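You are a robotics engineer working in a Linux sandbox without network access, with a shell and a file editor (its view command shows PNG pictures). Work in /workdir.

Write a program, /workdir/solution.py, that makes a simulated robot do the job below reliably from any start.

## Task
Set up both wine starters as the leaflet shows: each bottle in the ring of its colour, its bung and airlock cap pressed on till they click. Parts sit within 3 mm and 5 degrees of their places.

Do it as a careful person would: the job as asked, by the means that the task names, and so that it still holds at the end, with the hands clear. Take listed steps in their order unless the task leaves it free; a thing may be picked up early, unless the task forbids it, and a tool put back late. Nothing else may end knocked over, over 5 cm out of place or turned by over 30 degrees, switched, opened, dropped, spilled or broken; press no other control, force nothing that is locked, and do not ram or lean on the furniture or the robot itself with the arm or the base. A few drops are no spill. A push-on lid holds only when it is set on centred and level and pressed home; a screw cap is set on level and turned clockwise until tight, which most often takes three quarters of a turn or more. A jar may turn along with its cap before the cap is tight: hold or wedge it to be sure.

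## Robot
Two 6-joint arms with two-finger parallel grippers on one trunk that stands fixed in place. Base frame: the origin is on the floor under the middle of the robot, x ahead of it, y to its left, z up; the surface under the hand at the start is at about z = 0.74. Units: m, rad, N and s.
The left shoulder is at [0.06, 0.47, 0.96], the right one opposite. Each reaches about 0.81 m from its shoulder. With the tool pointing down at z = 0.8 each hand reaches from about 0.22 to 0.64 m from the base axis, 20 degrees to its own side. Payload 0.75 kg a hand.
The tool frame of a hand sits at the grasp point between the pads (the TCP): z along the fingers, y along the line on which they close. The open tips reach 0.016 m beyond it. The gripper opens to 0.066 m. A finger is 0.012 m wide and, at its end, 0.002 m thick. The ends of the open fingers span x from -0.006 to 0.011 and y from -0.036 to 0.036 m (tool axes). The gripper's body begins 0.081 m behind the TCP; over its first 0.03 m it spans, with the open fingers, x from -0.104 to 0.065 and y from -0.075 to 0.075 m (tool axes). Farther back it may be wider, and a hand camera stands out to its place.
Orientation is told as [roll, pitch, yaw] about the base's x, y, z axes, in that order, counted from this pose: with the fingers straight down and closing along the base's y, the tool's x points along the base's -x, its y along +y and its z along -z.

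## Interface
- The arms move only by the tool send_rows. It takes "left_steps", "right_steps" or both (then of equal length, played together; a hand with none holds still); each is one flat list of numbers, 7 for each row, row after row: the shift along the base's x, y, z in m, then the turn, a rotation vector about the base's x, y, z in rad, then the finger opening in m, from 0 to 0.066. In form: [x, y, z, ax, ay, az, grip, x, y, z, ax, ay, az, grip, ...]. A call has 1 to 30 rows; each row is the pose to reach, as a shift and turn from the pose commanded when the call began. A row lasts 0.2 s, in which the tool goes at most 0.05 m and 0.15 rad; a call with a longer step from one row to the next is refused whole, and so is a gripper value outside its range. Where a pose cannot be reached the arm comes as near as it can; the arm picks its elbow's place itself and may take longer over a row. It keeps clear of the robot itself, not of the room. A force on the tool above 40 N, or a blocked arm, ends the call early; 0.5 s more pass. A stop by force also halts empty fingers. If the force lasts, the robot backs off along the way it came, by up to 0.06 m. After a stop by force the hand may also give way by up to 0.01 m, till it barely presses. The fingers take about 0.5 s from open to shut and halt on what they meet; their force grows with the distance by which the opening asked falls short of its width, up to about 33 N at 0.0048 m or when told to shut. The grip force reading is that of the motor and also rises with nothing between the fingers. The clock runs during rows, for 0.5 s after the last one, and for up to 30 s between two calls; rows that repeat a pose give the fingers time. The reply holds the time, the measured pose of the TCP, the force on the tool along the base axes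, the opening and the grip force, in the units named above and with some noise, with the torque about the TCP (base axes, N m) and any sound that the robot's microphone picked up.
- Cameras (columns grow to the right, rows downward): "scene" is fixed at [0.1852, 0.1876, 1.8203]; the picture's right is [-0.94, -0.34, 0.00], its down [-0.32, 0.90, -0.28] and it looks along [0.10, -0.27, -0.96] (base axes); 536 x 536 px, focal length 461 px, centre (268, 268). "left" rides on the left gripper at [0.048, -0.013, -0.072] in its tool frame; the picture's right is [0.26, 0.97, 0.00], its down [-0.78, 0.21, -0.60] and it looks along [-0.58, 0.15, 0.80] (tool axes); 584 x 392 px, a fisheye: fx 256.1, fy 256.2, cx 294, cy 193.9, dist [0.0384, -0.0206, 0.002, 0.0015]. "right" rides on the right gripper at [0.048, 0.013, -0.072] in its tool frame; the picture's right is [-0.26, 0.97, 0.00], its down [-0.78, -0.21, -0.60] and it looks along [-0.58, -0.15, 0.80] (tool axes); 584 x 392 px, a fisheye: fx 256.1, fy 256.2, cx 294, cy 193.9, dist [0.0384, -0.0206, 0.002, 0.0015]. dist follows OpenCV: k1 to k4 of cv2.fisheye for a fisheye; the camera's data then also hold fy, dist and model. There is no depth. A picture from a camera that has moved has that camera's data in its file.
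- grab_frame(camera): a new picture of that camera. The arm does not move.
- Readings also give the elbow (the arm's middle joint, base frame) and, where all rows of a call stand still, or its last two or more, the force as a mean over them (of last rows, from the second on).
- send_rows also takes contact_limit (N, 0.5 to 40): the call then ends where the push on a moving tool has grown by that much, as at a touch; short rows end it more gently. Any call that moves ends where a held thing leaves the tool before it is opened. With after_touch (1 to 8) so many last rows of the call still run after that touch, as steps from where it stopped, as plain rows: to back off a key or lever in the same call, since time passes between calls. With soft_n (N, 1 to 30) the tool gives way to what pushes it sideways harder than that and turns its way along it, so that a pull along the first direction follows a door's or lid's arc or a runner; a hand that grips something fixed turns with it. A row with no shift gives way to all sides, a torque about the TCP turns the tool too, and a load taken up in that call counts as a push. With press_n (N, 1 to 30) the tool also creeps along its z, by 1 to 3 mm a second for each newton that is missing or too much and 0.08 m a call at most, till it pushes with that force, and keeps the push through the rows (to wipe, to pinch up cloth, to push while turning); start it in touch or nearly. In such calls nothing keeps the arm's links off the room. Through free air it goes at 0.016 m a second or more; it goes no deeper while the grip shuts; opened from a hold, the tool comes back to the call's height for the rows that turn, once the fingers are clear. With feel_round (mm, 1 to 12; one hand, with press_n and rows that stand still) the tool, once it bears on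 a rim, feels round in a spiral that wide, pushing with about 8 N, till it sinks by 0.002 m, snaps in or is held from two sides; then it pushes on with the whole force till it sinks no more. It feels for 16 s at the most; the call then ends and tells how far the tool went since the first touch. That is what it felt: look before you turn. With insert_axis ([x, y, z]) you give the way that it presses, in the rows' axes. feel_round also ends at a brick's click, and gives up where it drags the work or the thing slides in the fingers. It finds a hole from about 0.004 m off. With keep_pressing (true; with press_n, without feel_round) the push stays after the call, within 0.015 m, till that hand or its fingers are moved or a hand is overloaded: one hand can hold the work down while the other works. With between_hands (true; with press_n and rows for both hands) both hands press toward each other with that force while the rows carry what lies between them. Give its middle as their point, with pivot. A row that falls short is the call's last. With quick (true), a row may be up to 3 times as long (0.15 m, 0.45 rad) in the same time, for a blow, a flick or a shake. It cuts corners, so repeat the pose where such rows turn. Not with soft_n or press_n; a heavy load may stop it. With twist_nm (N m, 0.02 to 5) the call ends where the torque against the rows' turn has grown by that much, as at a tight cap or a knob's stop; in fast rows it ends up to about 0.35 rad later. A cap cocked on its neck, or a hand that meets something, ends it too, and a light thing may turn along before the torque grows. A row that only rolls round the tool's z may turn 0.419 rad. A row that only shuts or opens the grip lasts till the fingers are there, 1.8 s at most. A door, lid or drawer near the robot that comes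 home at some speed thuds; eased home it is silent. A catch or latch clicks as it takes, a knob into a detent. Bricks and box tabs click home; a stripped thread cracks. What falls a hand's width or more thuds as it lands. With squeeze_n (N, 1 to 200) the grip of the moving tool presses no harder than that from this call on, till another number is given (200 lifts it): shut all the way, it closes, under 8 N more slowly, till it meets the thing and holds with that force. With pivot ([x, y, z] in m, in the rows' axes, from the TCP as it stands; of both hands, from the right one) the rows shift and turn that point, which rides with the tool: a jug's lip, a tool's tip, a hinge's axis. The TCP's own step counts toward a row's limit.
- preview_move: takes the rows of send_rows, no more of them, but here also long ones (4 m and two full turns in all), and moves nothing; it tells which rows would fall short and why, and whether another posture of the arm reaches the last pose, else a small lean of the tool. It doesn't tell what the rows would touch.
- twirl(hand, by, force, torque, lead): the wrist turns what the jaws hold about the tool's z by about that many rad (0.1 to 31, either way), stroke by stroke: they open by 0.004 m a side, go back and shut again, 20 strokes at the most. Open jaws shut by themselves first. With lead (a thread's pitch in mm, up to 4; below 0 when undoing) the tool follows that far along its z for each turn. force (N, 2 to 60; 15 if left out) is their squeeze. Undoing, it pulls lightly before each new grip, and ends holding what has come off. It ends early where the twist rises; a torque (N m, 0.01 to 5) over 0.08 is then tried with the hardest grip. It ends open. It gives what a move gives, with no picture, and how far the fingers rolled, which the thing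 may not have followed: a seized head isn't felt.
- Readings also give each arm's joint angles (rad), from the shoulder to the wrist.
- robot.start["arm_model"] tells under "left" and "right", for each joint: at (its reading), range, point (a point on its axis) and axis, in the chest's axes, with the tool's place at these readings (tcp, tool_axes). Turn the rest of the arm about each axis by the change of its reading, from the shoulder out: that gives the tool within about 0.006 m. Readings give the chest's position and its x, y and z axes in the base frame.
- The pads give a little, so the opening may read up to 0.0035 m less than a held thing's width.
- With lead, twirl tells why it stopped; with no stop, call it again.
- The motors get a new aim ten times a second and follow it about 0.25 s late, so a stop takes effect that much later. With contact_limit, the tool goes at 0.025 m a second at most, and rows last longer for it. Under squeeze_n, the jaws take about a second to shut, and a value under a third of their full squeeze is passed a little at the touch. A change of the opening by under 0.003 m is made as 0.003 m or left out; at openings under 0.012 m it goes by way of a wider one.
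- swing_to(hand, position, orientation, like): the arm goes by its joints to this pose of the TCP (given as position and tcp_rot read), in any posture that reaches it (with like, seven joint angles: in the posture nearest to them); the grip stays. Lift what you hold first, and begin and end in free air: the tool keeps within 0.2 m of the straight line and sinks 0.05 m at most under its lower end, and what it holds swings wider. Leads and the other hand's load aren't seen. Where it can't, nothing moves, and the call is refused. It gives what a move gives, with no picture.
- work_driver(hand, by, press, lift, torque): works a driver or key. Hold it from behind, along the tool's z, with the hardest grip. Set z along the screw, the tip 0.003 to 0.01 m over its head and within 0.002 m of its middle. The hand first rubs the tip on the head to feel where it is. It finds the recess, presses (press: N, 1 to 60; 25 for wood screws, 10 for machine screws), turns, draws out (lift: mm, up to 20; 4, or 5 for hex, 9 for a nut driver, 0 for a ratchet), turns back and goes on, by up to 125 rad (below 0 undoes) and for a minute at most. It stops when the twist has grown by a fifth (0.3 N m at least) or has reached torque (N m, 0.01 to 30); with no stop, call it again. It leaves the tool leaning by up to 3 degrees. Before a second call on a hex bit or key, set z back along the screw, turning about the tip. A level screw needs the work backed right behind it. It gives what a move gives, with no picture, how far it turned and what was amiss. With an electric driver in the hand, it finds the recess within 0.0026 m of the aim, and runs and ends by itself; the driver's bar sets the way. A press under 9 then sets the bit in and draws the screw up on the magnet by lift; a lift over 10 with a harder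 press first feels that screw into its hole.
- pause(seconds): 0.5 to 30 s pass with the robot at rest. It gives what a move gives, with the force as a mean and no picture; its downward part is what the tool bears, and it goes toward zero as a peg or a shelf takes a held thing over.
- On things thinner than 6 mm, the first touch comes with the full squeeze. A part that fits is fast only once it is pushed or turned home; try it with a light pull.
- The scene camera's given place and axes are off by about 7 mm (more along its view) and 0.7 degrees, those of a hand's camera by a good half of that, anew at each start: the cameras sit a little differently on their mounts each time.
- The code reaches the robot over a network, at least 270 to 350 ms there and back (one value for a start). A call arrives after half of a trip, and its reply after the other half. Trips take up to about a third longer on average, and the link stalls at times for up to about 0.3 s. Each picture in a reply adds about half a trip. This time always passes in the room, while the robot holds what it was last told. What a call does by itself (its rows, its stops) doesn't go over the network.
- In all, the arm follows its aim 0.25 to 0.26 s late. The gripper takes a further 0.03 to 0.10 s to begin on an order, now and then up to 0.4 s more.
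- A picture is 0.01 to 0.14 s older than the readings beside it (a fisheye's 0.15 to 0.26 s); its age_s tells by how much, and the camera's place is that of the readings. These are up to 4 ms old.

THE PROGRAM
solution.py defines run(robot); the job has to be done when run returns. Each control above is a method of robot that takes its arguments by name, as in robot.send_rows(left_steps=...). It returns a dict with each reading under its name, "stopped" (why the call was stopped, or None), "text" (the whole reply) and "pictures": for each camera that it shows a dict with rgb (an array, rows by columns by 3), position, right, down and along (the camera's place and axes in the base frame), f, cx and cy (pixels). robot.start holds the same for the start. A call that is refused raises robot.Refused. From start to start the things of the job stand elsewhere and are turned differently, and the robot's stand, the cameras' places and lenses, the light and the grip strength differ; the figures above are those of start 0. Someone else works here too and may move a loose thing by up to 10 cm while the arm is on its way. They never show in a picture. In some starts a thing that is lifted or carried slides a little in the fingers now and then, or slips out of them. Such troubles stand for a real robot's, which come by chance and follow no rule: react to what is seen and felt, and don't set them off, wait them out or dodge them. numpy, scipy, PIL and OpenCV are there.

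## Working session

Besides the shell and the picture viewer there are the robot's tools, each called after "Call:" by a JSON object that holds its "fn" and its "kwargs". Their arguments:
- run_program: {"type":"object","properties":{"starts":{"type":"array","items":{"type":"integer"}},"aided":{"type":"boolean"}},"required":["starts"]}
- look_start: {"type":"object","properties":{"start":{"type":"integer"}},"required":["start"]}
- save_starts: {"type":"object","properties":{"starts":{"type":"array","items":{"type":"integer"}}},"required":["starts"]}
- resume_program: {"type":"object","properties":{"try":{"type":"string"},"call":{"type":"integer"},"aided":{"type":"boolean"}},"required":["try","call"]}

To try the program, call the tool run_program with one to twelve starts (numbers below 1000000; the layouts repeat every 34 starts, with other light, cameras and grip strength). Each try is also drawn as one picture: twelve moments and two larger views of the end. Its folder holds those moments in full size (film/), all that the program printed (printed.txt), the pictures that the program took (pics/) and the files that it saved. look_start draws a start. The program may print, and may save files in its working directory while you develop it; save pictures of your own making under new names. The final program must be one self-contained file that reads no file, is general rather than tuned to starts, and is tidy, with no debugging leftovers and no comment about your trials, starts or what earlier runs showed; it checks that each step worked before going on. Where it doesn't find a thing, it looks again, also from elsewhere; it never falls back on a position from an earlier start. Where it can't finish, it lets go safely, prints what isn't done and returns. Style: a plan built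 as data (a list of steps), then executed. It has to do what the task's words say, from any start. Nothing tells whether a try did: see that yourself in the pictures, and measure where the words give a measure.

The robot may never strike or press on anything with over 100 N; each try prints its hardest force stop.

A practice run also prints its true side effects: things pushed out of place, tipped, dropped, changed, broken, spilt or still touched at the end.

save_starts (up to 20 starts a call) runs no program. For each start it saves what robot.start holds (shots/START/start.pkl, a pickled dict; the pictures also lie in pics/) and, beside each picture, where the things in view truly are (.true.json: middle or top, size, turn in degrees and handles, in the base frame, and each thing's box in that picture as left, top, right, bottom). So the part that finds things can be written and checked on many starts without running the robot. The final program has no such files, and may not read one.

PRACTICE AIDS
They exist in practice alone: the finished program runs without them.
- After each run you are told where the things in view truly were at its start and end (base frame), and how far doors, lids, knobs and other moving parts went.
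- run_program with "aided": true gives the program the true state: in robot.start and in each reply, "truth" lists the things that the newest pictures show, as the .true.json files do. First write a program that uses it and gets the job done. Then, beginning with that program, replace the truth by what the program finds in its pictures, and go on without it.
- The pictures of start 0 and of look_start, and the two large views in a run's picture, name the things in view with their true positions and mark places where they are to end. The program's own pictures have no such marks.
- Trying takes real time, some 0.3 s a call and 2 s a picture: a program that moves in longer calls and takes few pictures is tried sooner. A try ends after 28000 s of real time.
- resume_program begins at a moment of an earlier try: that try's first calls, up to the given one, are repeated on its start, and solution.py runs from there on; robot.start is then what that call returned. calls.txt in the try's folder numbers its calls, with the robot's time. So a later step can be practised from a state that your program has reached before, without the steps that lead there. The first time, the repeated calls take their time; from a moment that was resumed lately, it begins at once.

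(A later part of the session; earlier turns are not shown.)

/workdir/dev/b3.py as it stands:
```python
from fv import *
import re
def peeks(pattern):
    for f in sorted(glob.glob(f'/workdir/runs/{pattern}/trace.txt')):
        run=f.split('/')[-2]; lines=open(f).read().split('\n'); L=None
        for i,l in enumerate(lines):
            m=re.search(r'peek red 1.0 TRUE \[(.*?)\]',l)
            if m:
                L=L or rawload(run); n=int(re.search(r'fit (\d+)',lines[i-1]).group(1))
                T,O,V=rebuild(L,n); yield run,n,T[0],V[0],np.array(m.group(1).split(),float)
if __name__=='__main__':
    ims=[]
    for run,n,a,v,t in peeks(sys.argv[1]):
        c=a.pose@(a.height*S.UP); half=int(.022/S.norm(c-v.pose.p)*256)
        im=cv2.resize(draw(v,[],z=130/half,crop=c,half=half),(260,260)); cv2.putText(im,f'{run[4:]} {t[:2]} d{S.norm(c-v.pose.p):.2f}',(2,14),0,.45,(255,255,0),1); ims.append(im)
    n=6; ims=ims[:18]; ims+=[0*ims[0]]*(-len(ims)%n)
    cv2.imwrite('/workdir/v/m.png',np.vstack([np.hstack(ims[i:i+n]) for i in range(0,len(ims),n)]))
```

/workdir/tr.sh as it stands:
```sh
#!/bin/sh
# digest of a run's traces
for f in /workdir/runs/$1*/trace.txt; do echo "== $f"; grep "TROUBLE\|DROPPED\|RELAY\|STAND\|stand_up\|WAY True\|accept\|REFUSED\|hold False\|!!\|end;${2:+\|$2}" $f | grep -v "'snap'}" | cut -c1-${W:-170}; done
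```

Call:
{"fn": "run_program", "kwargs": {"starts": [50,52,53,57,58,59,60,61,62,63], "aided": true}}

```text
start 50: the program ran to its end; ended at 1315 s after 689 calls; force stops 0; side effects: none; picture: runs/035_start50/film.png
truly, at the start (base frame, m): bottle board middle [0.487, -0.082, 0.756], turned 3.0 degrees; plum starter bottle middle [0.296, 0.155, 0.819], turned 104.0 degrees; airlock middle [0.514, -0.377, 0.779], turned -170.0 degrees; airlock bell middle [0.29, -0.137, 0.755], turned -78.0 degrees; apple starter bottle middle [0.44, 0.268, 0.819], turned -139.0 degrees; airlock middle [0.369, -0.339, 0.779], turned 47.0 degrees; airlock bell middle [0.399, 0.032, 0.755], turned -29.0 degrees; bored bung middle [0.428, 0.094, 0.754], turned -92.0 degrees; airlock cap middle [0.241, -0.059, 0.746], turned 92.0 degrees; bored bung middle [0.495, 0.039, 0.754], turned -143.0 degrees; airlock cap middle [0.236, -0.198, 0.746], turned 121.0 degrees; drilled block middle [0.485, -0.275, 0.754], turned -90.0 degrees
truly, at the end (base frame, m): bottle board middle [0.487, -0.082, 0.756], turned 3.0 degrees; plum starter bottle middle [0.416, -0.082, 0.833], turned 135.0 degrees; airlock middle [0.416, -0.082, 0.94], turned -64.0 degrees; airlock bell middle [0.416, -0.082, 0.951], turned -144.0 degrees; apple starter bottle middle [0.557, -0.075, 0.833], turned 84.0 degrees; airlock middle [0.557, -0.075, 0.94], turned -36.0 degrees; airlock bell middle [0.557, -0.075, 0.951], turned 11.0 degrees; bored bung middle [0.557, -0.075, 0.911], turned -51.0 degrees; airlock cap middle [0.557, -0.075, 0.976], turned 12.0 degrees; bored bung middle [0.416, -0.082, 0.911], turned -133.0 degrees; airlock cap middle [0.416, -0.082, 0.976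], turned 11.0 degrees
Trouble with the bung at the yellow ring: the bung is not where it was
Both wine starters are set up.

start 52: the program ran to its end; ended at 1160 s after 628 calls; force stops 0; side effects: none; picture: runs/035_start52/film.png
truly, at the start (base frame, m): bottle board middle [0.425, 0.027, 0.756], turned -102.0 degrees; plum starter bottle middle [0.527, 0.444, 0.819], turned 75.0 degrees; airlock middle [0.407, -0.363, 0.779], turned -51.0 degrees; airlock bell middle [0.548, -0.146, 0.755], turned 40.0 degrees; apple starter bottle middle [0.482, 0.244, 0.819], turned 130.0 degrees; airlock middle [0.251, -0.414, 0.779], turned -83.0 degrees; airlock bell middle [0.262, -0.127, 0.755], turned -141.0 degrees; bored bung middle [0.32, 0.258, 0.754], turned 72.0 degrees; airlock cap middle [0.56, -0.212, 0.746], turned -119.0 degrees; bored bung middle [0.248, -0.018, 0.754], turned 74.0 degrees; airlock cap middle [0.337, -0.178, 0.746], turned 68.0 degrees; drilled block middle [0.485, -0.275, 0.754], turned -90.0 degrees; starters leaflet middle [0.726, -0.071, 0.873], turned -88.0 degrees
truly, at the end (base frame, m): bottle board middle [0.425, 0.027, 0.756], turned -102.0 degrees; plum starter bottle middle [0.445, 0.094, 0.833], turned 35.0 degrees; airlock middle [0.446, 0.095, 0.94], turned -99.0 degrees; airlock bell middle [0.414, -0.045, 0.951], turned 30.0 degrees; apple starter bottle middle [0.414, -0.043, 0.833], turned 111.0 degrees; airlock middle [0.414, -0.043, 0.94], turned -163.0 degrees; airlock bell middle [0.446, 0.094, 0.951], turned -81.0 degrees; bored bung middle [0.445, 0.094, 0.911], turned -168.0 degrees; airlock cap middle [0.414, -0.044, 0.976], turned -99.0 degrees; bored bung middle [0.414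, -0.043, 0.911], turned 145.0 degrees; airlock cap middle [0.446, 0.095, 0.976], turned 178.0 degrees
Both wine starters are set up.

start 53: the program ran to its end; ended at 1192 s after 644 calls; force stops 0; side effects: none; picture: runs/035_start53/film.png
truly, at the start (base frame, m): bottle board middle [0.429, -0.007, 0.756], turned -91.0 degrees; plum starter bottle middle [0.386, 0.285, 0.819], turned -116.0 degrees; airlock middle [0.236, -0.244, 0.779], turned -47.0 degrees; airlock bell middle [0.558, -0.192, 0.755], turned -140.0 degrees; apple starter bottle middle [0.546, 0.18, 0.819], turned -92.0 degrees; airlock middle [0.458, -0.377, 0.779], turned 176.0 degrees; airlock bell middle [0.298, -0.059, 0.755], turned 79.0 degrees; bored bung middle [0.275, 0.16, 0.754], turned -79.0 degrees; airlock cap middle [0.54, -0.12, 0.746], turned 88.0 degrees; bored bung middle [0.53, 0.269, 0.754], turned -64.0 degrees; airlock cap middle [0.393, -0.334, 0.746], turned 104.0 degrees; drilled block middle [0.485, -0.275, 0.754], turned -90.0 degrees
truly, at the end (base frame, m): bottle board middle [0.43, -0.007, 0.756], turned -91.0 degrees; plum starter bottle middle [0.436, 0.062, 0.833], turned -126.0 degrees; airlock middle [0.436, 0.062, 0.94], turned -138.0 degrees; airlock bell middle [0.433, -0.08, 0.951], turned -109.0 degrees; apple starter bottle middle [0.432, -0.078, 0.833], turned -122.0 degrees; airlock middle [0.433, -0.078, 0.94], turned -33.0 degrees; airlock bell middle [0.436, 0.063, 0.951], turned 117.0 degrees; bored bung middle [0.432, -0.078, 0.911], turned -129.0 degrees; airlock cap middle [0.436, 0.062, 0.976], turned 38.0 degrees; bored bung middle [0.436, 0.062, 0.91], turned -175.0 degrees; airlock cap middle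 [0.433, -0.077, 0.976], turned -122.0 degrees
Both wine starters are set up.

start 57: the program ran to its end; ended at 1463 s after 754 calls; force stops 0; side effects: none; picture: runs/035_start57/film.png
truly, at the start (base frame, m): bottle board middle [0.552, 0.095, 0.756], turned 5.0 degrees; plum starter bottle middle [0.522, 0.252, 0.819], turned -19.0 degrees; airlock middle [0.474, -0.172, 0.779], turned -86.0 degrees; airlock bell middle [0.484, -0.388, 0.755], turned -20.0 degrees; apple starter bottle middle [0.34, 0.042, 0.819], turned 127.0 degrees; airlock middle [0.591, -0.142, 0.779], turned -41.0 degrees; airlock bell middle [0.71, -0.332, 0.755], turned 127.0 degrees; bored bung middle [0.429, 0.29, 0.754], turned 103.0 degrees; airlock cap middle [0.37, -0.232, 0.746], turned 93.0 degrees; bored bung middle [0.463, -0.019, 0.754], turned 7.0 degrees; airlock cap middle [0.42, -0.306, 0.746], turned 179.0 degrees; drilled block middle [0.535, -0.275, 0.754], turned -90.0 degrees
truly, at the end (base frame, m): bottle board middle [0.552, 0.094, 0.756], turned 5.0 degrees; plum starter bottle middle [0.482, 0.092, 0.833], turned -40.0 degrees; airlock middle [0.482, 0.092, 0.94], turned -6.0 degrees; apple starter bottle middle [0.621, 0.104, 0.833], turned 129.0 degrees; airlock middle [0.621, 0.104, 0.94], turned 137.0 degrees; airlock bell middle [0.622, 0.104, 0.951], turned -33.0 degrees; bored bung middle [0.621, 0.104, 0.911], turned -145.0 degrees; airlock cap middle [0.621, 0.104, 0.976], turned 163.0 degrees; bored bung middle [0.482, 0.092, 0.91], turned -38.0 degrees; airlock cap middle [0.482, 0.092, 0.976], turned -41.0 degrees
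Both wine starters are set up.

start 58: the program ran to its end; ended at 1205 s after 641 calls; force stops 0; side effects: none; picture: runs/035_start58/film.png
truly, at the start (base frame, m): bottle board middle [0.444, 0.017, 0.756], turned -92.0 degrees; plum starter bottle middle [0.411, 0.42, 0.819], turned -127.0 degrees; airlock middle [0.565, -0.121, 0.779], turned 96.0 degrees; airlock bell middle [0.378, -0.392, 0.755], turned -121.0 degrees; apple starter bottle middle [0.487, 0.215, 0.819], turned -155.0 degrees; airlock middle [0.395, -0.191, 0.779], turned 112.0 degrees; airlock bell middle [0.313, -0.063, 0.755], turned 135.0 degrees; bored bung middle [0.348, 0.258, 0.754], turned 0.0 degrees; airlock cap middle [0.272, -0.142, 0.746], turned -175.0 degrees; bored bung middle [0.311, 0.068, 0.754], turned 100.0 degrees; airlock cap middle [0.318, -0.295, 0.746], turned -114.0 degrees; drilled block middle [0.485, -0.275, 0.754], turned -90.0 degrees
truly, at the end (base frame, m): bottle board middle [0.445, 0.017, 0.756], turned -92.0 degrees; plum starter bottle middle [0.452, 0.087, 0.833], turned -158.0 degrees; airlock middle [0.452, 0.086, 0.94], turned 67.0 degrees; airlock bell middle [0.449, -0.051, 0.951], turned 29.0 degrees; apple starter bottle middle [0.447, -0.052, 0.833], turned -144.0 degrees; airlock middle [0.448, -0.051, 0.94], turned 10.0 degrees; airlock bell middle [0.453, 0.085, 0.952], turned -175.0 degrees; bored bung middle [0.452, 0.086, 0.911], turned 107.0 degrees; airlock cap middle [0.452, 0.085, 0.977], turned -134.0 degrees; bored bung middle [0.447, -0.052, 0.911], turned 60.0 degrees; airlock cap middle [0.448, -0.05, 0.977], turned 155.0 degrees
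Both wine starters are set up.

start 59: the program ran to its end; ended at 1327 s after 709 calls; force stops 0; side effects: none; picture: runs/035_start59/film.png
truly, at the start (base frame, m): bottle board middle [0.417, 0.188, 0.756], turned -168.0 degrees; plum starter bottle middle [0.281, 0.509, 0.819], turned -58.0 degrees; airlock middle [0.51, -0.106, 0.779], turned -159.0 degrees; airlock bell middle [0.442, -0.049, 0.755], turned -107.0 degrees; apple starter bottle middle [0.278, 0.016, 0.819], turned 168.0 degrees; airlock middle [0.426, -0.189, 0.779], turned 116.0 degrees; airlock bell middle [0.5, -0.216, 0.755], turned 126.0 degrees; bored bung middle [0.314, 0.337, 0.754], turned -126.0 degrees; airlock cap middle [0.348, -0.071, 0.746], turned -95.0 degrees; bored bung middle [0.214, 0.4, 0.754], turned 170.0 degrees; airlock cap middle [0.592, -0.092, 0.746], turned -87.0 degrees; starters leaflet middle [0.581, 0.407, 0.873], turned -42.0 degrees; drilled block middle [0.608, 0.007, 0.754], turned -45.0 degrees
truly, at the end (base frame, m): bottle board middle [0.418, 0.188, 0.756], turned -168.0 degrees; plum starter bottle middle [0.487, 0.196, 0.833], turned 133.0 degrees; airlock middle [0.486, 0.197, 0.94], turned 171.0 degrees; airlock bell middle [0.486, 0.199, 0.951], turned -107.0 degrees; apple starter bottle middle [0.35, 0.171, 0.833], turned -173.0 degrees; airlock middle [0.35, 0.171, 0.94], turned 68.0 degrees; airlock bell middle [0.352, 0.17, 0.951], turned -145.0 degrees; bored bung middle [0.35, 0.171, 0.911], turned -37.0 degrees; airlock cap middle [0.486, 0.197, 0.977], turned -95.0 degrees; bored bung middle [0.487, 0.197, 0.911], turned 43.0 degrees; airlock cap middle [0.351, 0.171, 0.976], turned -28.0 degrees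; starters leaflet middle [0.581, 0.407, 0.873], turned -42.0 degrees
Trouble with the bell at the yellow ring: the bell is not where it was
Both wine starters are set up.

start 60: the program ran to its end; ended at 1294 s after 700 calls; force stops 0; side effects: none; picture: runs/035_start60/film.png
truly, at the start (base frame, m): bottle board middle [0.425, -0.055, 0.756], turned -91.0 degrees; plum starter bottle middle [0.534, 0.203, 0.819], turned 158.0 degrees; airlock middle [0.371, -0.371, 0.779], turned -146.0 degrees; airlock bell middle [0.341, 0.113, 0.755], turned -10.0 degrees; apple starter bottle middle [0.439, 0.196, 0.819], turned -179.0 degrees; airlock middle [0.589, -0.028, 0.779], turned -40.0 degrees; airlock bell middle [0.257, -0.238, 0.755], turned -28.0 degrees; bored bung middle [0.239, 0.091, 0.754], turned 140.0 degrees; airlock cap middle [0.537, -0.143, 0.746], turned -78.0 degrees; bored bung middle [0.236, 0.326, 0.754], turned -91.0 degrees; airlock cap middle [0.593, -0.328, 0.746], turned 131.0 degrees; drilled block middle [0.485, -0.275, 0.754], turned -90.0 degrees
truly, at the end (base frame, m): bottle board middle [0.425, -0.055, 0.756], turned -91.0 degrees; plum starter bottle middle [0.431, 0.014, 0.833], turned 140.0 degrees; airlock middle [0.428, -0.126, 0.94], turned 124.0 degrees; airlock bell middle [0.432, 0.014, 0.951], turned 30.0 degrees; apple starter bottle middle [0.428, -0.125, 0.833], turned 75.0 degrees; airlock middle [0.432, 0.014, 0.94], turned -41.0 degrees; airlock bell middle [0.429, -0.126, 0.951], turned 48.0 degrees; bored bung middle [0.428, -0.125, 0.911], turned 37.0 degrees; airlock cap middle [0.432, 0.014, 0.976], turned -128.0 degrees; bored bung middle [0.431, 0.014, 0.911],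 turned 9.0 degrees; airlock cap middle [0.428, -0.125, 0.976], turned 172.0 degrees
Trouble with the bell at the yellow ring: the bell is not where it was
Both wine starters are set up.

start 61: the program ran to its end; ended at 1123 s after 630 calls; force stops 0; side effects: none; picture: runs/035_start61/film.png
truly, at the start (base frame, m): bottle board middle [0.456, -0.017, 0.756], turned -167.0 degrees; plum starter bottle middle [0.423, 0.276, 0.819], turned 104.0 degrees; airlock middle [0.396, -0.144, 0.779], turned 7.0 degrees; airlock bell middle [0.263, 0.092, 0.755], turned -44.0 degrees; apple starter bottle middle [0.258, 0.268, 0.819], turned -11.0 degrees; airlock middle [0.415, -0.409, 0.779], turned -33.0 degrees; airlock bell middle [0.297, -0.268, 0.755], turned 47.0 degrees; bored bung middle [0.615, 0.307, 0.754], turned -110.0 degrees; airlock cap middle [0.259, -0.387, 0.746], turned 146.0 degrees; bored bung middle [0.48, 0.156, 0.754], turned -131.0 degrees; airlock cap middle [0.388, -0.26, 0.746], turned -32.0 degrees; drilled block middle [0.485, -0.325, 0.754], turned -90.0 degrees
truly, at the end (base frame, m): bottle board middle [0.456, -0.018, 0.756], turned -167.0 degrees; plum starter bottle middle [0.524, -0.007, 0.833], turned 115.0 degrees; airlock middle [0.524, -0.007, 0.94], turned -94.0 degrees; airlock bell middle [0.525, -0.007, 0.951], turned 76.0 degrees; apple starter bottle middle [0.388, -0.038, 0.833], turned 30.0 degrees; airlock middle [0.388, -0.039, 0.94], turned -51.0 degrees; airlock bell middle [0.388, -0.04, 0.951], turned 167.0 degrees; bored bung middle [0.524, -0.007, 0.91], turned 163.0 degrees; airlock cap middle [0.388, -0.039, 0.976], turned -75.0 degrees; bored bung middle [0.388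, -0.038, 0.91], turned -68.0 degrees; airlock cap middle [0.524, -0.007, 0.976], turned 69.0 degrees; drilled block middle [0.485, -0.325, 0.754], turned -90.0 degrees
Both wine starters are set up.

start 62: the program ran to its end; ended at 1233 s after 682 calls; force stops 0; side effects: none; picture: runs/035_start62/film.png
truly, at the start (base frame, m): bottle board middle [0.364, 0.011, 0.756], turned 109.0 degrees; plum starter bottle middle [0.479, 0.347, 0.819], turned 55.0 degrees; airlock middle [0.53, -0.064, 0.779], turned -142.0 degrees; airlock bell middle [0.393, -0.366, 0.755], turned -57.0 degrees; apple starter bottle middle [0.578, 0.199, 0.819], turned -59.0 degrees; airlock middle [0.395, -0.198, 0.779], turned -94.0 degrees; airlock bell middle [0.326, -0.212, 0.755], turned 56.0 degrees; bored bung middle [0.443, 0.237, 0.754], turned 90.0 degrees; airlock cap middle [0.496, -0.41, 0.746], turned -33.0 degrees; bored bung middle [0.544, 0.105, 0.754], turned 173.0 degrees; airlock cap middle [0.238, -0.255, 0.746], turned -21.0 degrees; drilled block middle [0.485, -0.275, 0.754], turned -90.0 degrees; starters leaflet middle [0.753, 0.044, 0.873], turned -86.0 degrees
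truly, at the end (base frame, m): bottle board middle [0.364, 0.01, 0.756], turned 109.0 degrees; plum starter bottle middle [0.384, -0.057, 0.833], turned -6.0 degrees; airlock middle [0.338, 0.075, 0.94], turned -141.0 degrees; airlock bell middle [0.384, -0.058, 0.951], turned -126.0 degrees; apple starter bottle middle [0.338, 0.075, 0.833], turned -87.0 degrees; airlock middle [0.384, -0.058, 0.94], turned 177.0 degrees; airlock bell middle [0.338, 0.074, 0.951], turned -15.0 degrees; bored bung middle [0.338, 0.074, 0.911], turned 171.0 degrees; airlock cap middle [0.384, -0.058, 0.976], turned 137.0 degrees; bored bung middle [0.384, -0.057, 0.911], turned 122.0 degrees; airlock cap middle [0.338, 0.074, 0.976], turned -101.0 degrees
Trouble with the bell at the yellow ring: the bell is not where it was
Both wine starters are set up.

start 63: the program ran to its end; ended at 1112 s after 615 calls; force stops 0; side effects: none; picture: runs/035_start63/film.png
truly, at the start (base frame, m): bottle board middle [0.357, -0.074, 0.756], turned -91.0 degrees; plum starter bottle middle [0.49, -0.002, 0.819], turned -12.0 degrees; airlock middle [0.556, -0.322, 0.779], turned 13.0 degrees; airlock bell middle [0.251, -0.285, 0.755], turned 107.0 degrees; apple starter bottle middle [0.407, 0.27, 0.819], turned -142.0 degrees; airlock middle [0.328, -0.325, 0.779], turned -179.0 degrees; airlock bell middle [0.524, -0.091, 0.755], turned -152.0 degrees; bored bung middle [0.22, 0.044, 0.754], turned -172.0 degrees; airlock cap middle [0.492, -0.195, 0.746], turned 68.0 degrees; bored bung middle [0.295, 0.145, 0.754], turned -151.0 degrees; airlock cap middle [0.333, -0.471, 0.746], turned -176.0 degrees; drilled block middle [0.435, -0.325, 0.754],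 turned -90.0 degrees; mould end middle [0.345, 0.94, 0.766], turned -94.0 degrees; notched locking bar middle [0.49, 0.935, 0.754], turned -87.0 degrees; starters leaflet middle [0.705, -0.171, 0.873], turned -87.0 degrees; mould end middle [0.345, 1.01, 0.766], turned -86.0 degrees
truly, at the end (base frame, m): bottle board middle [0.358, -0.074, 0.756], turned -91.0 degrees; plum starter bottle middle [0.363, -0.005, 0.833], turned -22.0 degrees; airlock middle [0.363, -0.005, 0.94], turned 74.0 degrees; airlock bell middle [0.361, -0.146, 0.951], turned 25.0 degrees; apple starter bottle middle [0.361, -0.145, 0.833], turned 78.0 degrees; airlock middle [0.361, -0.145, 0.94], turned 92.0 degrees; airlock bell middle [0.363, -0.007, 0.951], turned -155.0 degrees; bored bung middle [0.361, -0.145, 0.911], turned -81.0 degrees; airlock cap middle [0.362, -0.006, 0.976], turned 29.0 degrees; bored bung middle [0.363, -0.005, 0.911], turned -41.0 degrees; airlock cap middle [0.362, -0.145, 0.976], turned -33.0 degrees; drilled block middle [0.435, -0.325, 0.754], turned -90.0 degrees
Both wine starters are set up.
```

```bash
cd /workdir; cp -r src src_bak8; ./tr.sh 035 | grep -v accept; grep -h "peek red" runs/035*/trace.txt | cut -c1-120
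```

```text
== /workdir/runs/035_start50/trace.txt
[231 440s] TROUBLE in find_again : the bung is not where it was
[540 1033s] TROUBLE in measure : the bell and the airlock do not show as they should
[689 1315s] end; cpu 45
== /workdir/runs/035_start52/trace.txt
[628 1160s] end; cpu 55
== /workdir/runs/035_start53/trace.txt
[644 1192s] end; cpu 36
== /workdir/runs/035_start57/trace.txt
[337 626s]   move cost 0.4 RELAY to [260.  70. 740.] z1.0
[491 920s]   move cost 0.4 RELAY to [260.  70. 740.] z1.0
[656 1262s]   move cost 2.4 RELAY to [260.  70. 740.] z1.0
[754 1462s] end; cpu 70
== /workdir/runs/035_start58/trace.txt
[641 1205s] end; cpu 38
== /workdir/runs/035_start59/trace.txt
[270 502s]   move cost 0.3 RELAY to [440.  40. 740.] z1.0
[479 891s] TROUBLE in find_again : the bell is not where it was
[709 1327s] end; cpu 49
== /workdir/runs/035_start60/trace.txt
[477 885s] TROUBLE in find_again : the bell is not where it was
[700 1293s] end; cpu 42
== /workdir/runs/035_start61/trace.txt
[630 1123s] end; cpu 36
== /workdir/runs/035_start62/trace.txt
[463 821s] TROUBLE in find_again : the bell is not where it was
[682 1233s] end; cpu 40
== /workdir/runs/035_start63/trace.txt
[615 1112s] end; cpu 38
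[513 983s]   peek red 1.0 TRUE [ 1. -2. 11.] err [-1.   1.9 -0.5]
[572 1088s]   peek red 1.0 TRUE [ 0. -1. 11.] err [ 0.2  1.1 -0.5]
[457 841s]   peek red 1.0 TRUE [ 0.  0. 11.] err [ 0.2 -0.1 -0.5]
[507 930s]   peek red 1.0 TRUE [ 1. -1. 11.] err [-0.9  0.8 -0.5]
[461 859s]   peek red 1.0 TRUE [ 0.  0. 11.] err [-0.   0.  -0.5]
[528 974s]   peek red 1.0 TRUE [-1. -1. 11.] err [ 1.1  1.1 -0.5]
[490 915s]   peek red 1.0 TRUE [-1.  0. 11.] err [ 1.   0.1 -0.5]
[527 997s]   peek red 0.0 
[602 1135s]   peek red 1.0 TRUE [ 1.  0. 11.] err [-0.8 -0.  -0.5]
[468 874s]   peek red 1.0 TRUE [ 1. -1. 11.] err [-0.8  0.8 -0.5]
[532 992s]   peek red 1.0 TRUE [ 2.  0. 10.] err [-1.8  0.2  0.5]
[471 873s]   peek red 1.0 TRUE [ 0.  1. 11.] err [ 0.1 -0.9 -0.5]
[534 998s]   peek red 0.0 
[590 1100s]   peek red 1.0 TRUE [ 1. -1. 11.] err [-0.5  1.  -0.5]
[468 863s]   peek red 1.0 TRUE [ 0.  0. 10.] err [ 0.2 -0.2  0.5]
[527 984s]   peek red 0.0 
[578 1076s]   peek red 1.0 TRUE [ 1.  0. 11.] err [-0.9  0.  -0.5]
[454 807s]   peek red 1.0 TRUE [ 1. -1. 11.] err [-0.8  0.7 -0.5]
[518 919s]   peek red 1.0 TRUE [ 0. -1. 11.] err [-0.   0.9 -0.5]
[454 800s]   peek red 1.0 TRUE [ 0. -1. 11.] err [ 0.   1.  -0.5]
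[513 917s]   peek red 0.0 
[573 1025s]   peek red 1.0 TRUE [ 0. -1. 11.] err [ 0.   1.  -0.5]
[450 814s]   peek red 1.0 TRUE [ 0. -2. 11.] err [-0.1  1.9 -0.5]
[505 912s]   peek red 1.0 TRUE [ 0.  0. 11.] err [ 0.1 -0.1 -0.5]
```

```bash
cd /workdir/dev; python3 b5.py '035*' 2>&1 | tail -32; python3 b7.py '035*' | cut -c1-150
```

```text
035 50 r [33.5 -0.7 -0.1 -0.2  0.4 -1.5  1.3 -0.9  2.  -1.1 -0.8  1.   1.   4. ]
035 50 r [41.  -1.3  0.1  0.1 -0.2 -0.6  0.8 -0.6  0.8 -0.1 -0.1  3.   2.   5. ]
035 52 l [31.6 -1.1 -0.4  0.  -0.5 -0.8 -0.6  0.   0.  -0.1 -0.3  2.   1.   5. ]
035 52 r [33.2 -1.   0.2 -0.   0.3 -0.8  0.6 -0.1  1.4 -0.7  0.7  1.   1.   5. ]
035 53 l [34.2 -1.2 -0.4  0.4  0.  -0.6 -0.8  0.   0.  -1.4  0.   1.   0.   9. ]
035 57 r [54.8 -0.9  0.1 -0.2  0.1  0.  -0.  -0.6 -0.8 -0.3 -1.2  1.   0.  12. ]
035 57 l [45.  -0.7 -0.3 -0.3  0.6  0.   0.   0.7  0.7 -4.8 -5.8  2.   1.  13. ]
035 58 l [33.4 -0.9 -0.5  0.6 -0.1  0.6 -0.8  1.4 -0.2  0.7 -0.9  2.   1.   5. ]
035 59 l [36.5 -1.   0.5  0.2  0.  -0.5  0.9 -0.5  0.9 -0.9  0.6  1.   1.   5. ]
035 59 r [54.3 -0.8  0.1 -0.1 -0.7 -0.6  1.3 -0.6  1.3  0.1  0.3  2.   3.   4. ]
035 60 l [33.2 -1.  -0.1  0.3  0.3  0.   0.   0.   0.   0.  -0.1  2.   1.   6. ]
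035 60 r [34.6 -0.9  0.1  0.3 -0.2 -1.  -0.2  1.   0.2  0.9  0.2  2.   0.   6. ]
035 61 l [42.3 -0.6  0.   0.6 -0.7  1.4  0.1  1.4  0.1  1.   0.1  3.   2.   6. ]
035 61 r [33.3 -0.9 -0.   0.8  0.2 -0.8  0.6 -0.8  0.6 -0.6  0.4  1.   1.   6. ]
035 62 r [36.4 -0.8 -0.3 -0.2  0.1 -0.8  0.7 -0.8  0.7  0.   0.2  1.   1.   4. ]
035 62 r [36.  -0.9  0.2  0.3  0.4 -0.9  0.5 -0.9  0.5 -0.5  0.5  1.   1.   5. ]
035 63 r [34.4 -1.   0.1 -0.6  0.2 -2.2  0.1 -1.7  1.  -0.8  0.9  1.   1.   5. ]
035 63 r [33.4 -1.1 -0.4 -0.2  0.1 -0.8  0.6  0.  -0.  -0.4 -0.3  1.   1.   5. ]
pitch est(2) measerr(2) pre(2) post(2) peek(2) tilts steps
[37.84 -0.94 -0.06  0.11  0.02 -0.54  0.28 -0.17  0.51 -0.5  -0.31  1.56  1.06  6.11]
[6.84 0.16 0.27 0.35 0.36 0.76 0.61 0.82 0.65 1.21 1.42 0.68 0.7  2.51]
pre-est [0.4  0.34] [0.73 0.52]
post-pre [0.38 0.23] [0.55 0.47]
peek-est [ 0.44 -0.25] [1.24 1.36]
peek-pre [ 0.04 -0.59] [1.32 1.43]
035 50 [ 1. -2.] [ 0. -1.] d1.4  81(2,1) 81(1,1) 78(1,1) 75(1,1) 71(1,1) 71(1,1) 71(1,1) 70(1,1) 70(1,1) 69(1,1)
035 50 [ 0. -1.] [ 1. -1.] d1.0  81(2,1) 81(2,1) 82(1,1) 81(1,1) 82(2,0) 81(2,1) 81(0,1) 81(1,0) 80(0,1) 80(1,1) 76(0,1) 71(1,1) 71(1,1) 71(1,
035 52 [0. 0.] [0. 0.] d0.0  81(1,1) 80(2,1) 80(1,1) 82(1,1) 79(1,0) 80(0,1) 80(1,1) 78(0,1) 71(1,1) 71(1,1) 70(0,1) 70(0,1) *70(1,1) 69(0
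035 52 [ 1. -1.] [ 0. -2.] d1.4  81(1,1) 81(1,1) 81(1,1) 76(1,1) 70(1,0) 70(0,1) 70(1,1) 71(0,1) 70(0,1) 69(1,1)
035 53 [0. 0.] [0. 1.] d1.0  79(0,1) 79(0,0) 80(1,1) 79(0,1) 77(1,1) 75(0,0) 72(1,1) 70(1,0) 70(1,1) 70(0,1) 70(0,0) 70(0,1) 69(0,0)
035 53 [-1. -1.] [ 0. -1.] d1.0  82(1,1) 81(1,1) 79(0,1) 79(1,0) 80(1,1) 79(2,1) 75(1,2) *72(1,2) 71(1,2) 70(1,2) 70(1,2) 69(1,1)
035 57 [-1.  0.] [-1. -1.] d1.0  80(0,1) 81(0,0) 78(1,0) *71(1,1) 70(1,1) 70(1,1) 70(1,1) 70(1,0) 70(1,0) 69(0,0)
035 57 [2. 0.] [1. 0.] d1.0  82(2,0) 82(1,0) 82(1,1) 81(1,1) 81(1,1) 81(2,0) 79(1,1) 78(1,1) 81(1,1) 82(3,0) 82(2,1) 81(1,1) 79(1,1) 77(2,
035 58 [ 1. -1.] [ 1. -1.] d0.0  82(1,1) 80(1,1) 77(1,1) 73(1,1) 70(1,1) 70(1,1) 70(1,1) 70(1,1) 70(1,1)
035 58 [2. 0.] [1. 0.] d1.0  81(1,1) 76(1,1) 72(1,1) 70(1,1) 70(1,1) 71(2,1) 71(1,1) 70(1,1)
035 59 [0. 1.] [0. 2.] d1.0  80(0,1) 77(0,1) 73(1,1) *70(1,1) 70(1,1) 70(1,1) 70(0,1) 70(0,1)
035 59 [ 1. -1.] [ 1. -1.] d0.0  82(2,3) 81(2,2) 80(1,2) 79(1,2) 78(1,2) 78(1,2) 78(1,2) 80(1,3) 77(2,2) 76(1,2) 76(0,2) 73(1,2) 70(1,2) 70(1,
035 60 [0. 0.] [ 0. -1.] d1.0  79(1,1) 82(1,2) 82(1,1) 78(0,1) 76(1,1) 73(0,1) 70(0,1) 70(1,1) 71(1,1) 71(1,1) 70(0,1) 70(1,1) 69(1,1)
035 60 [1. 0.] [1. 0.] d0.0  79(0,2) 79(1,2) 78(1,2) 78(0,2) 77(0,2) 75(0,2) 71(0,1) 70(0,1) 70(1,1) 70(1,1) 70(1,1) 70(0,1) 69(0,0)
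035 61 [ 1. -1.] [ 1. -1.] d0.0  82(2,2) 79(1,2) 75(2,2) 72(1,2) 70(1,2) 70(1,2) *70(1,2) 70(1,2) 71(1,2) 70(0,2) 69(0,1)
035 61 [ 0. -1.] [ 0. -1.] d0.0  82(1,1) 80(1,1) 80(0,1) 74(1,1) 72(1,1) 71(0,1) 71(0,2) 70(0,1) 70(1,2) 70(1,2) 69(0,0)
035 62 [ 0. -1.] [ 0. -1.] d0.0  82(0,0) 80(1,0) 77(1,0) 74(1,0) 71(1,0) 71(0,0) 71(0,0) 70(0,1) 70(0,1) 69(1,0)
035 62 [ 0. -1.] [ 0. -1.] d0.0  82(0,1) 80(0,1) 74(0,1) 72(1,1) 70(1,1) 70(1,1) 71(0,1) 71(1,1) 70(0,1) 69(1,1)
035 63 [ 0. -2.] [ 1. -2.] d1.0  81(0,1) 77(0,1) 74(1,1) 71(1,1) 71(0,1) 70(1,1) 70(0,1) *69(1,1)
035 63 [0. 0.] [ 0. -1.] d1.0  81(1,1) 80(1,1) 78(0,1) 74(1,1) 70(1,1) 71(1,1) *70(0,1) *71(1,1) 70(1,1) 69(1,1)
```

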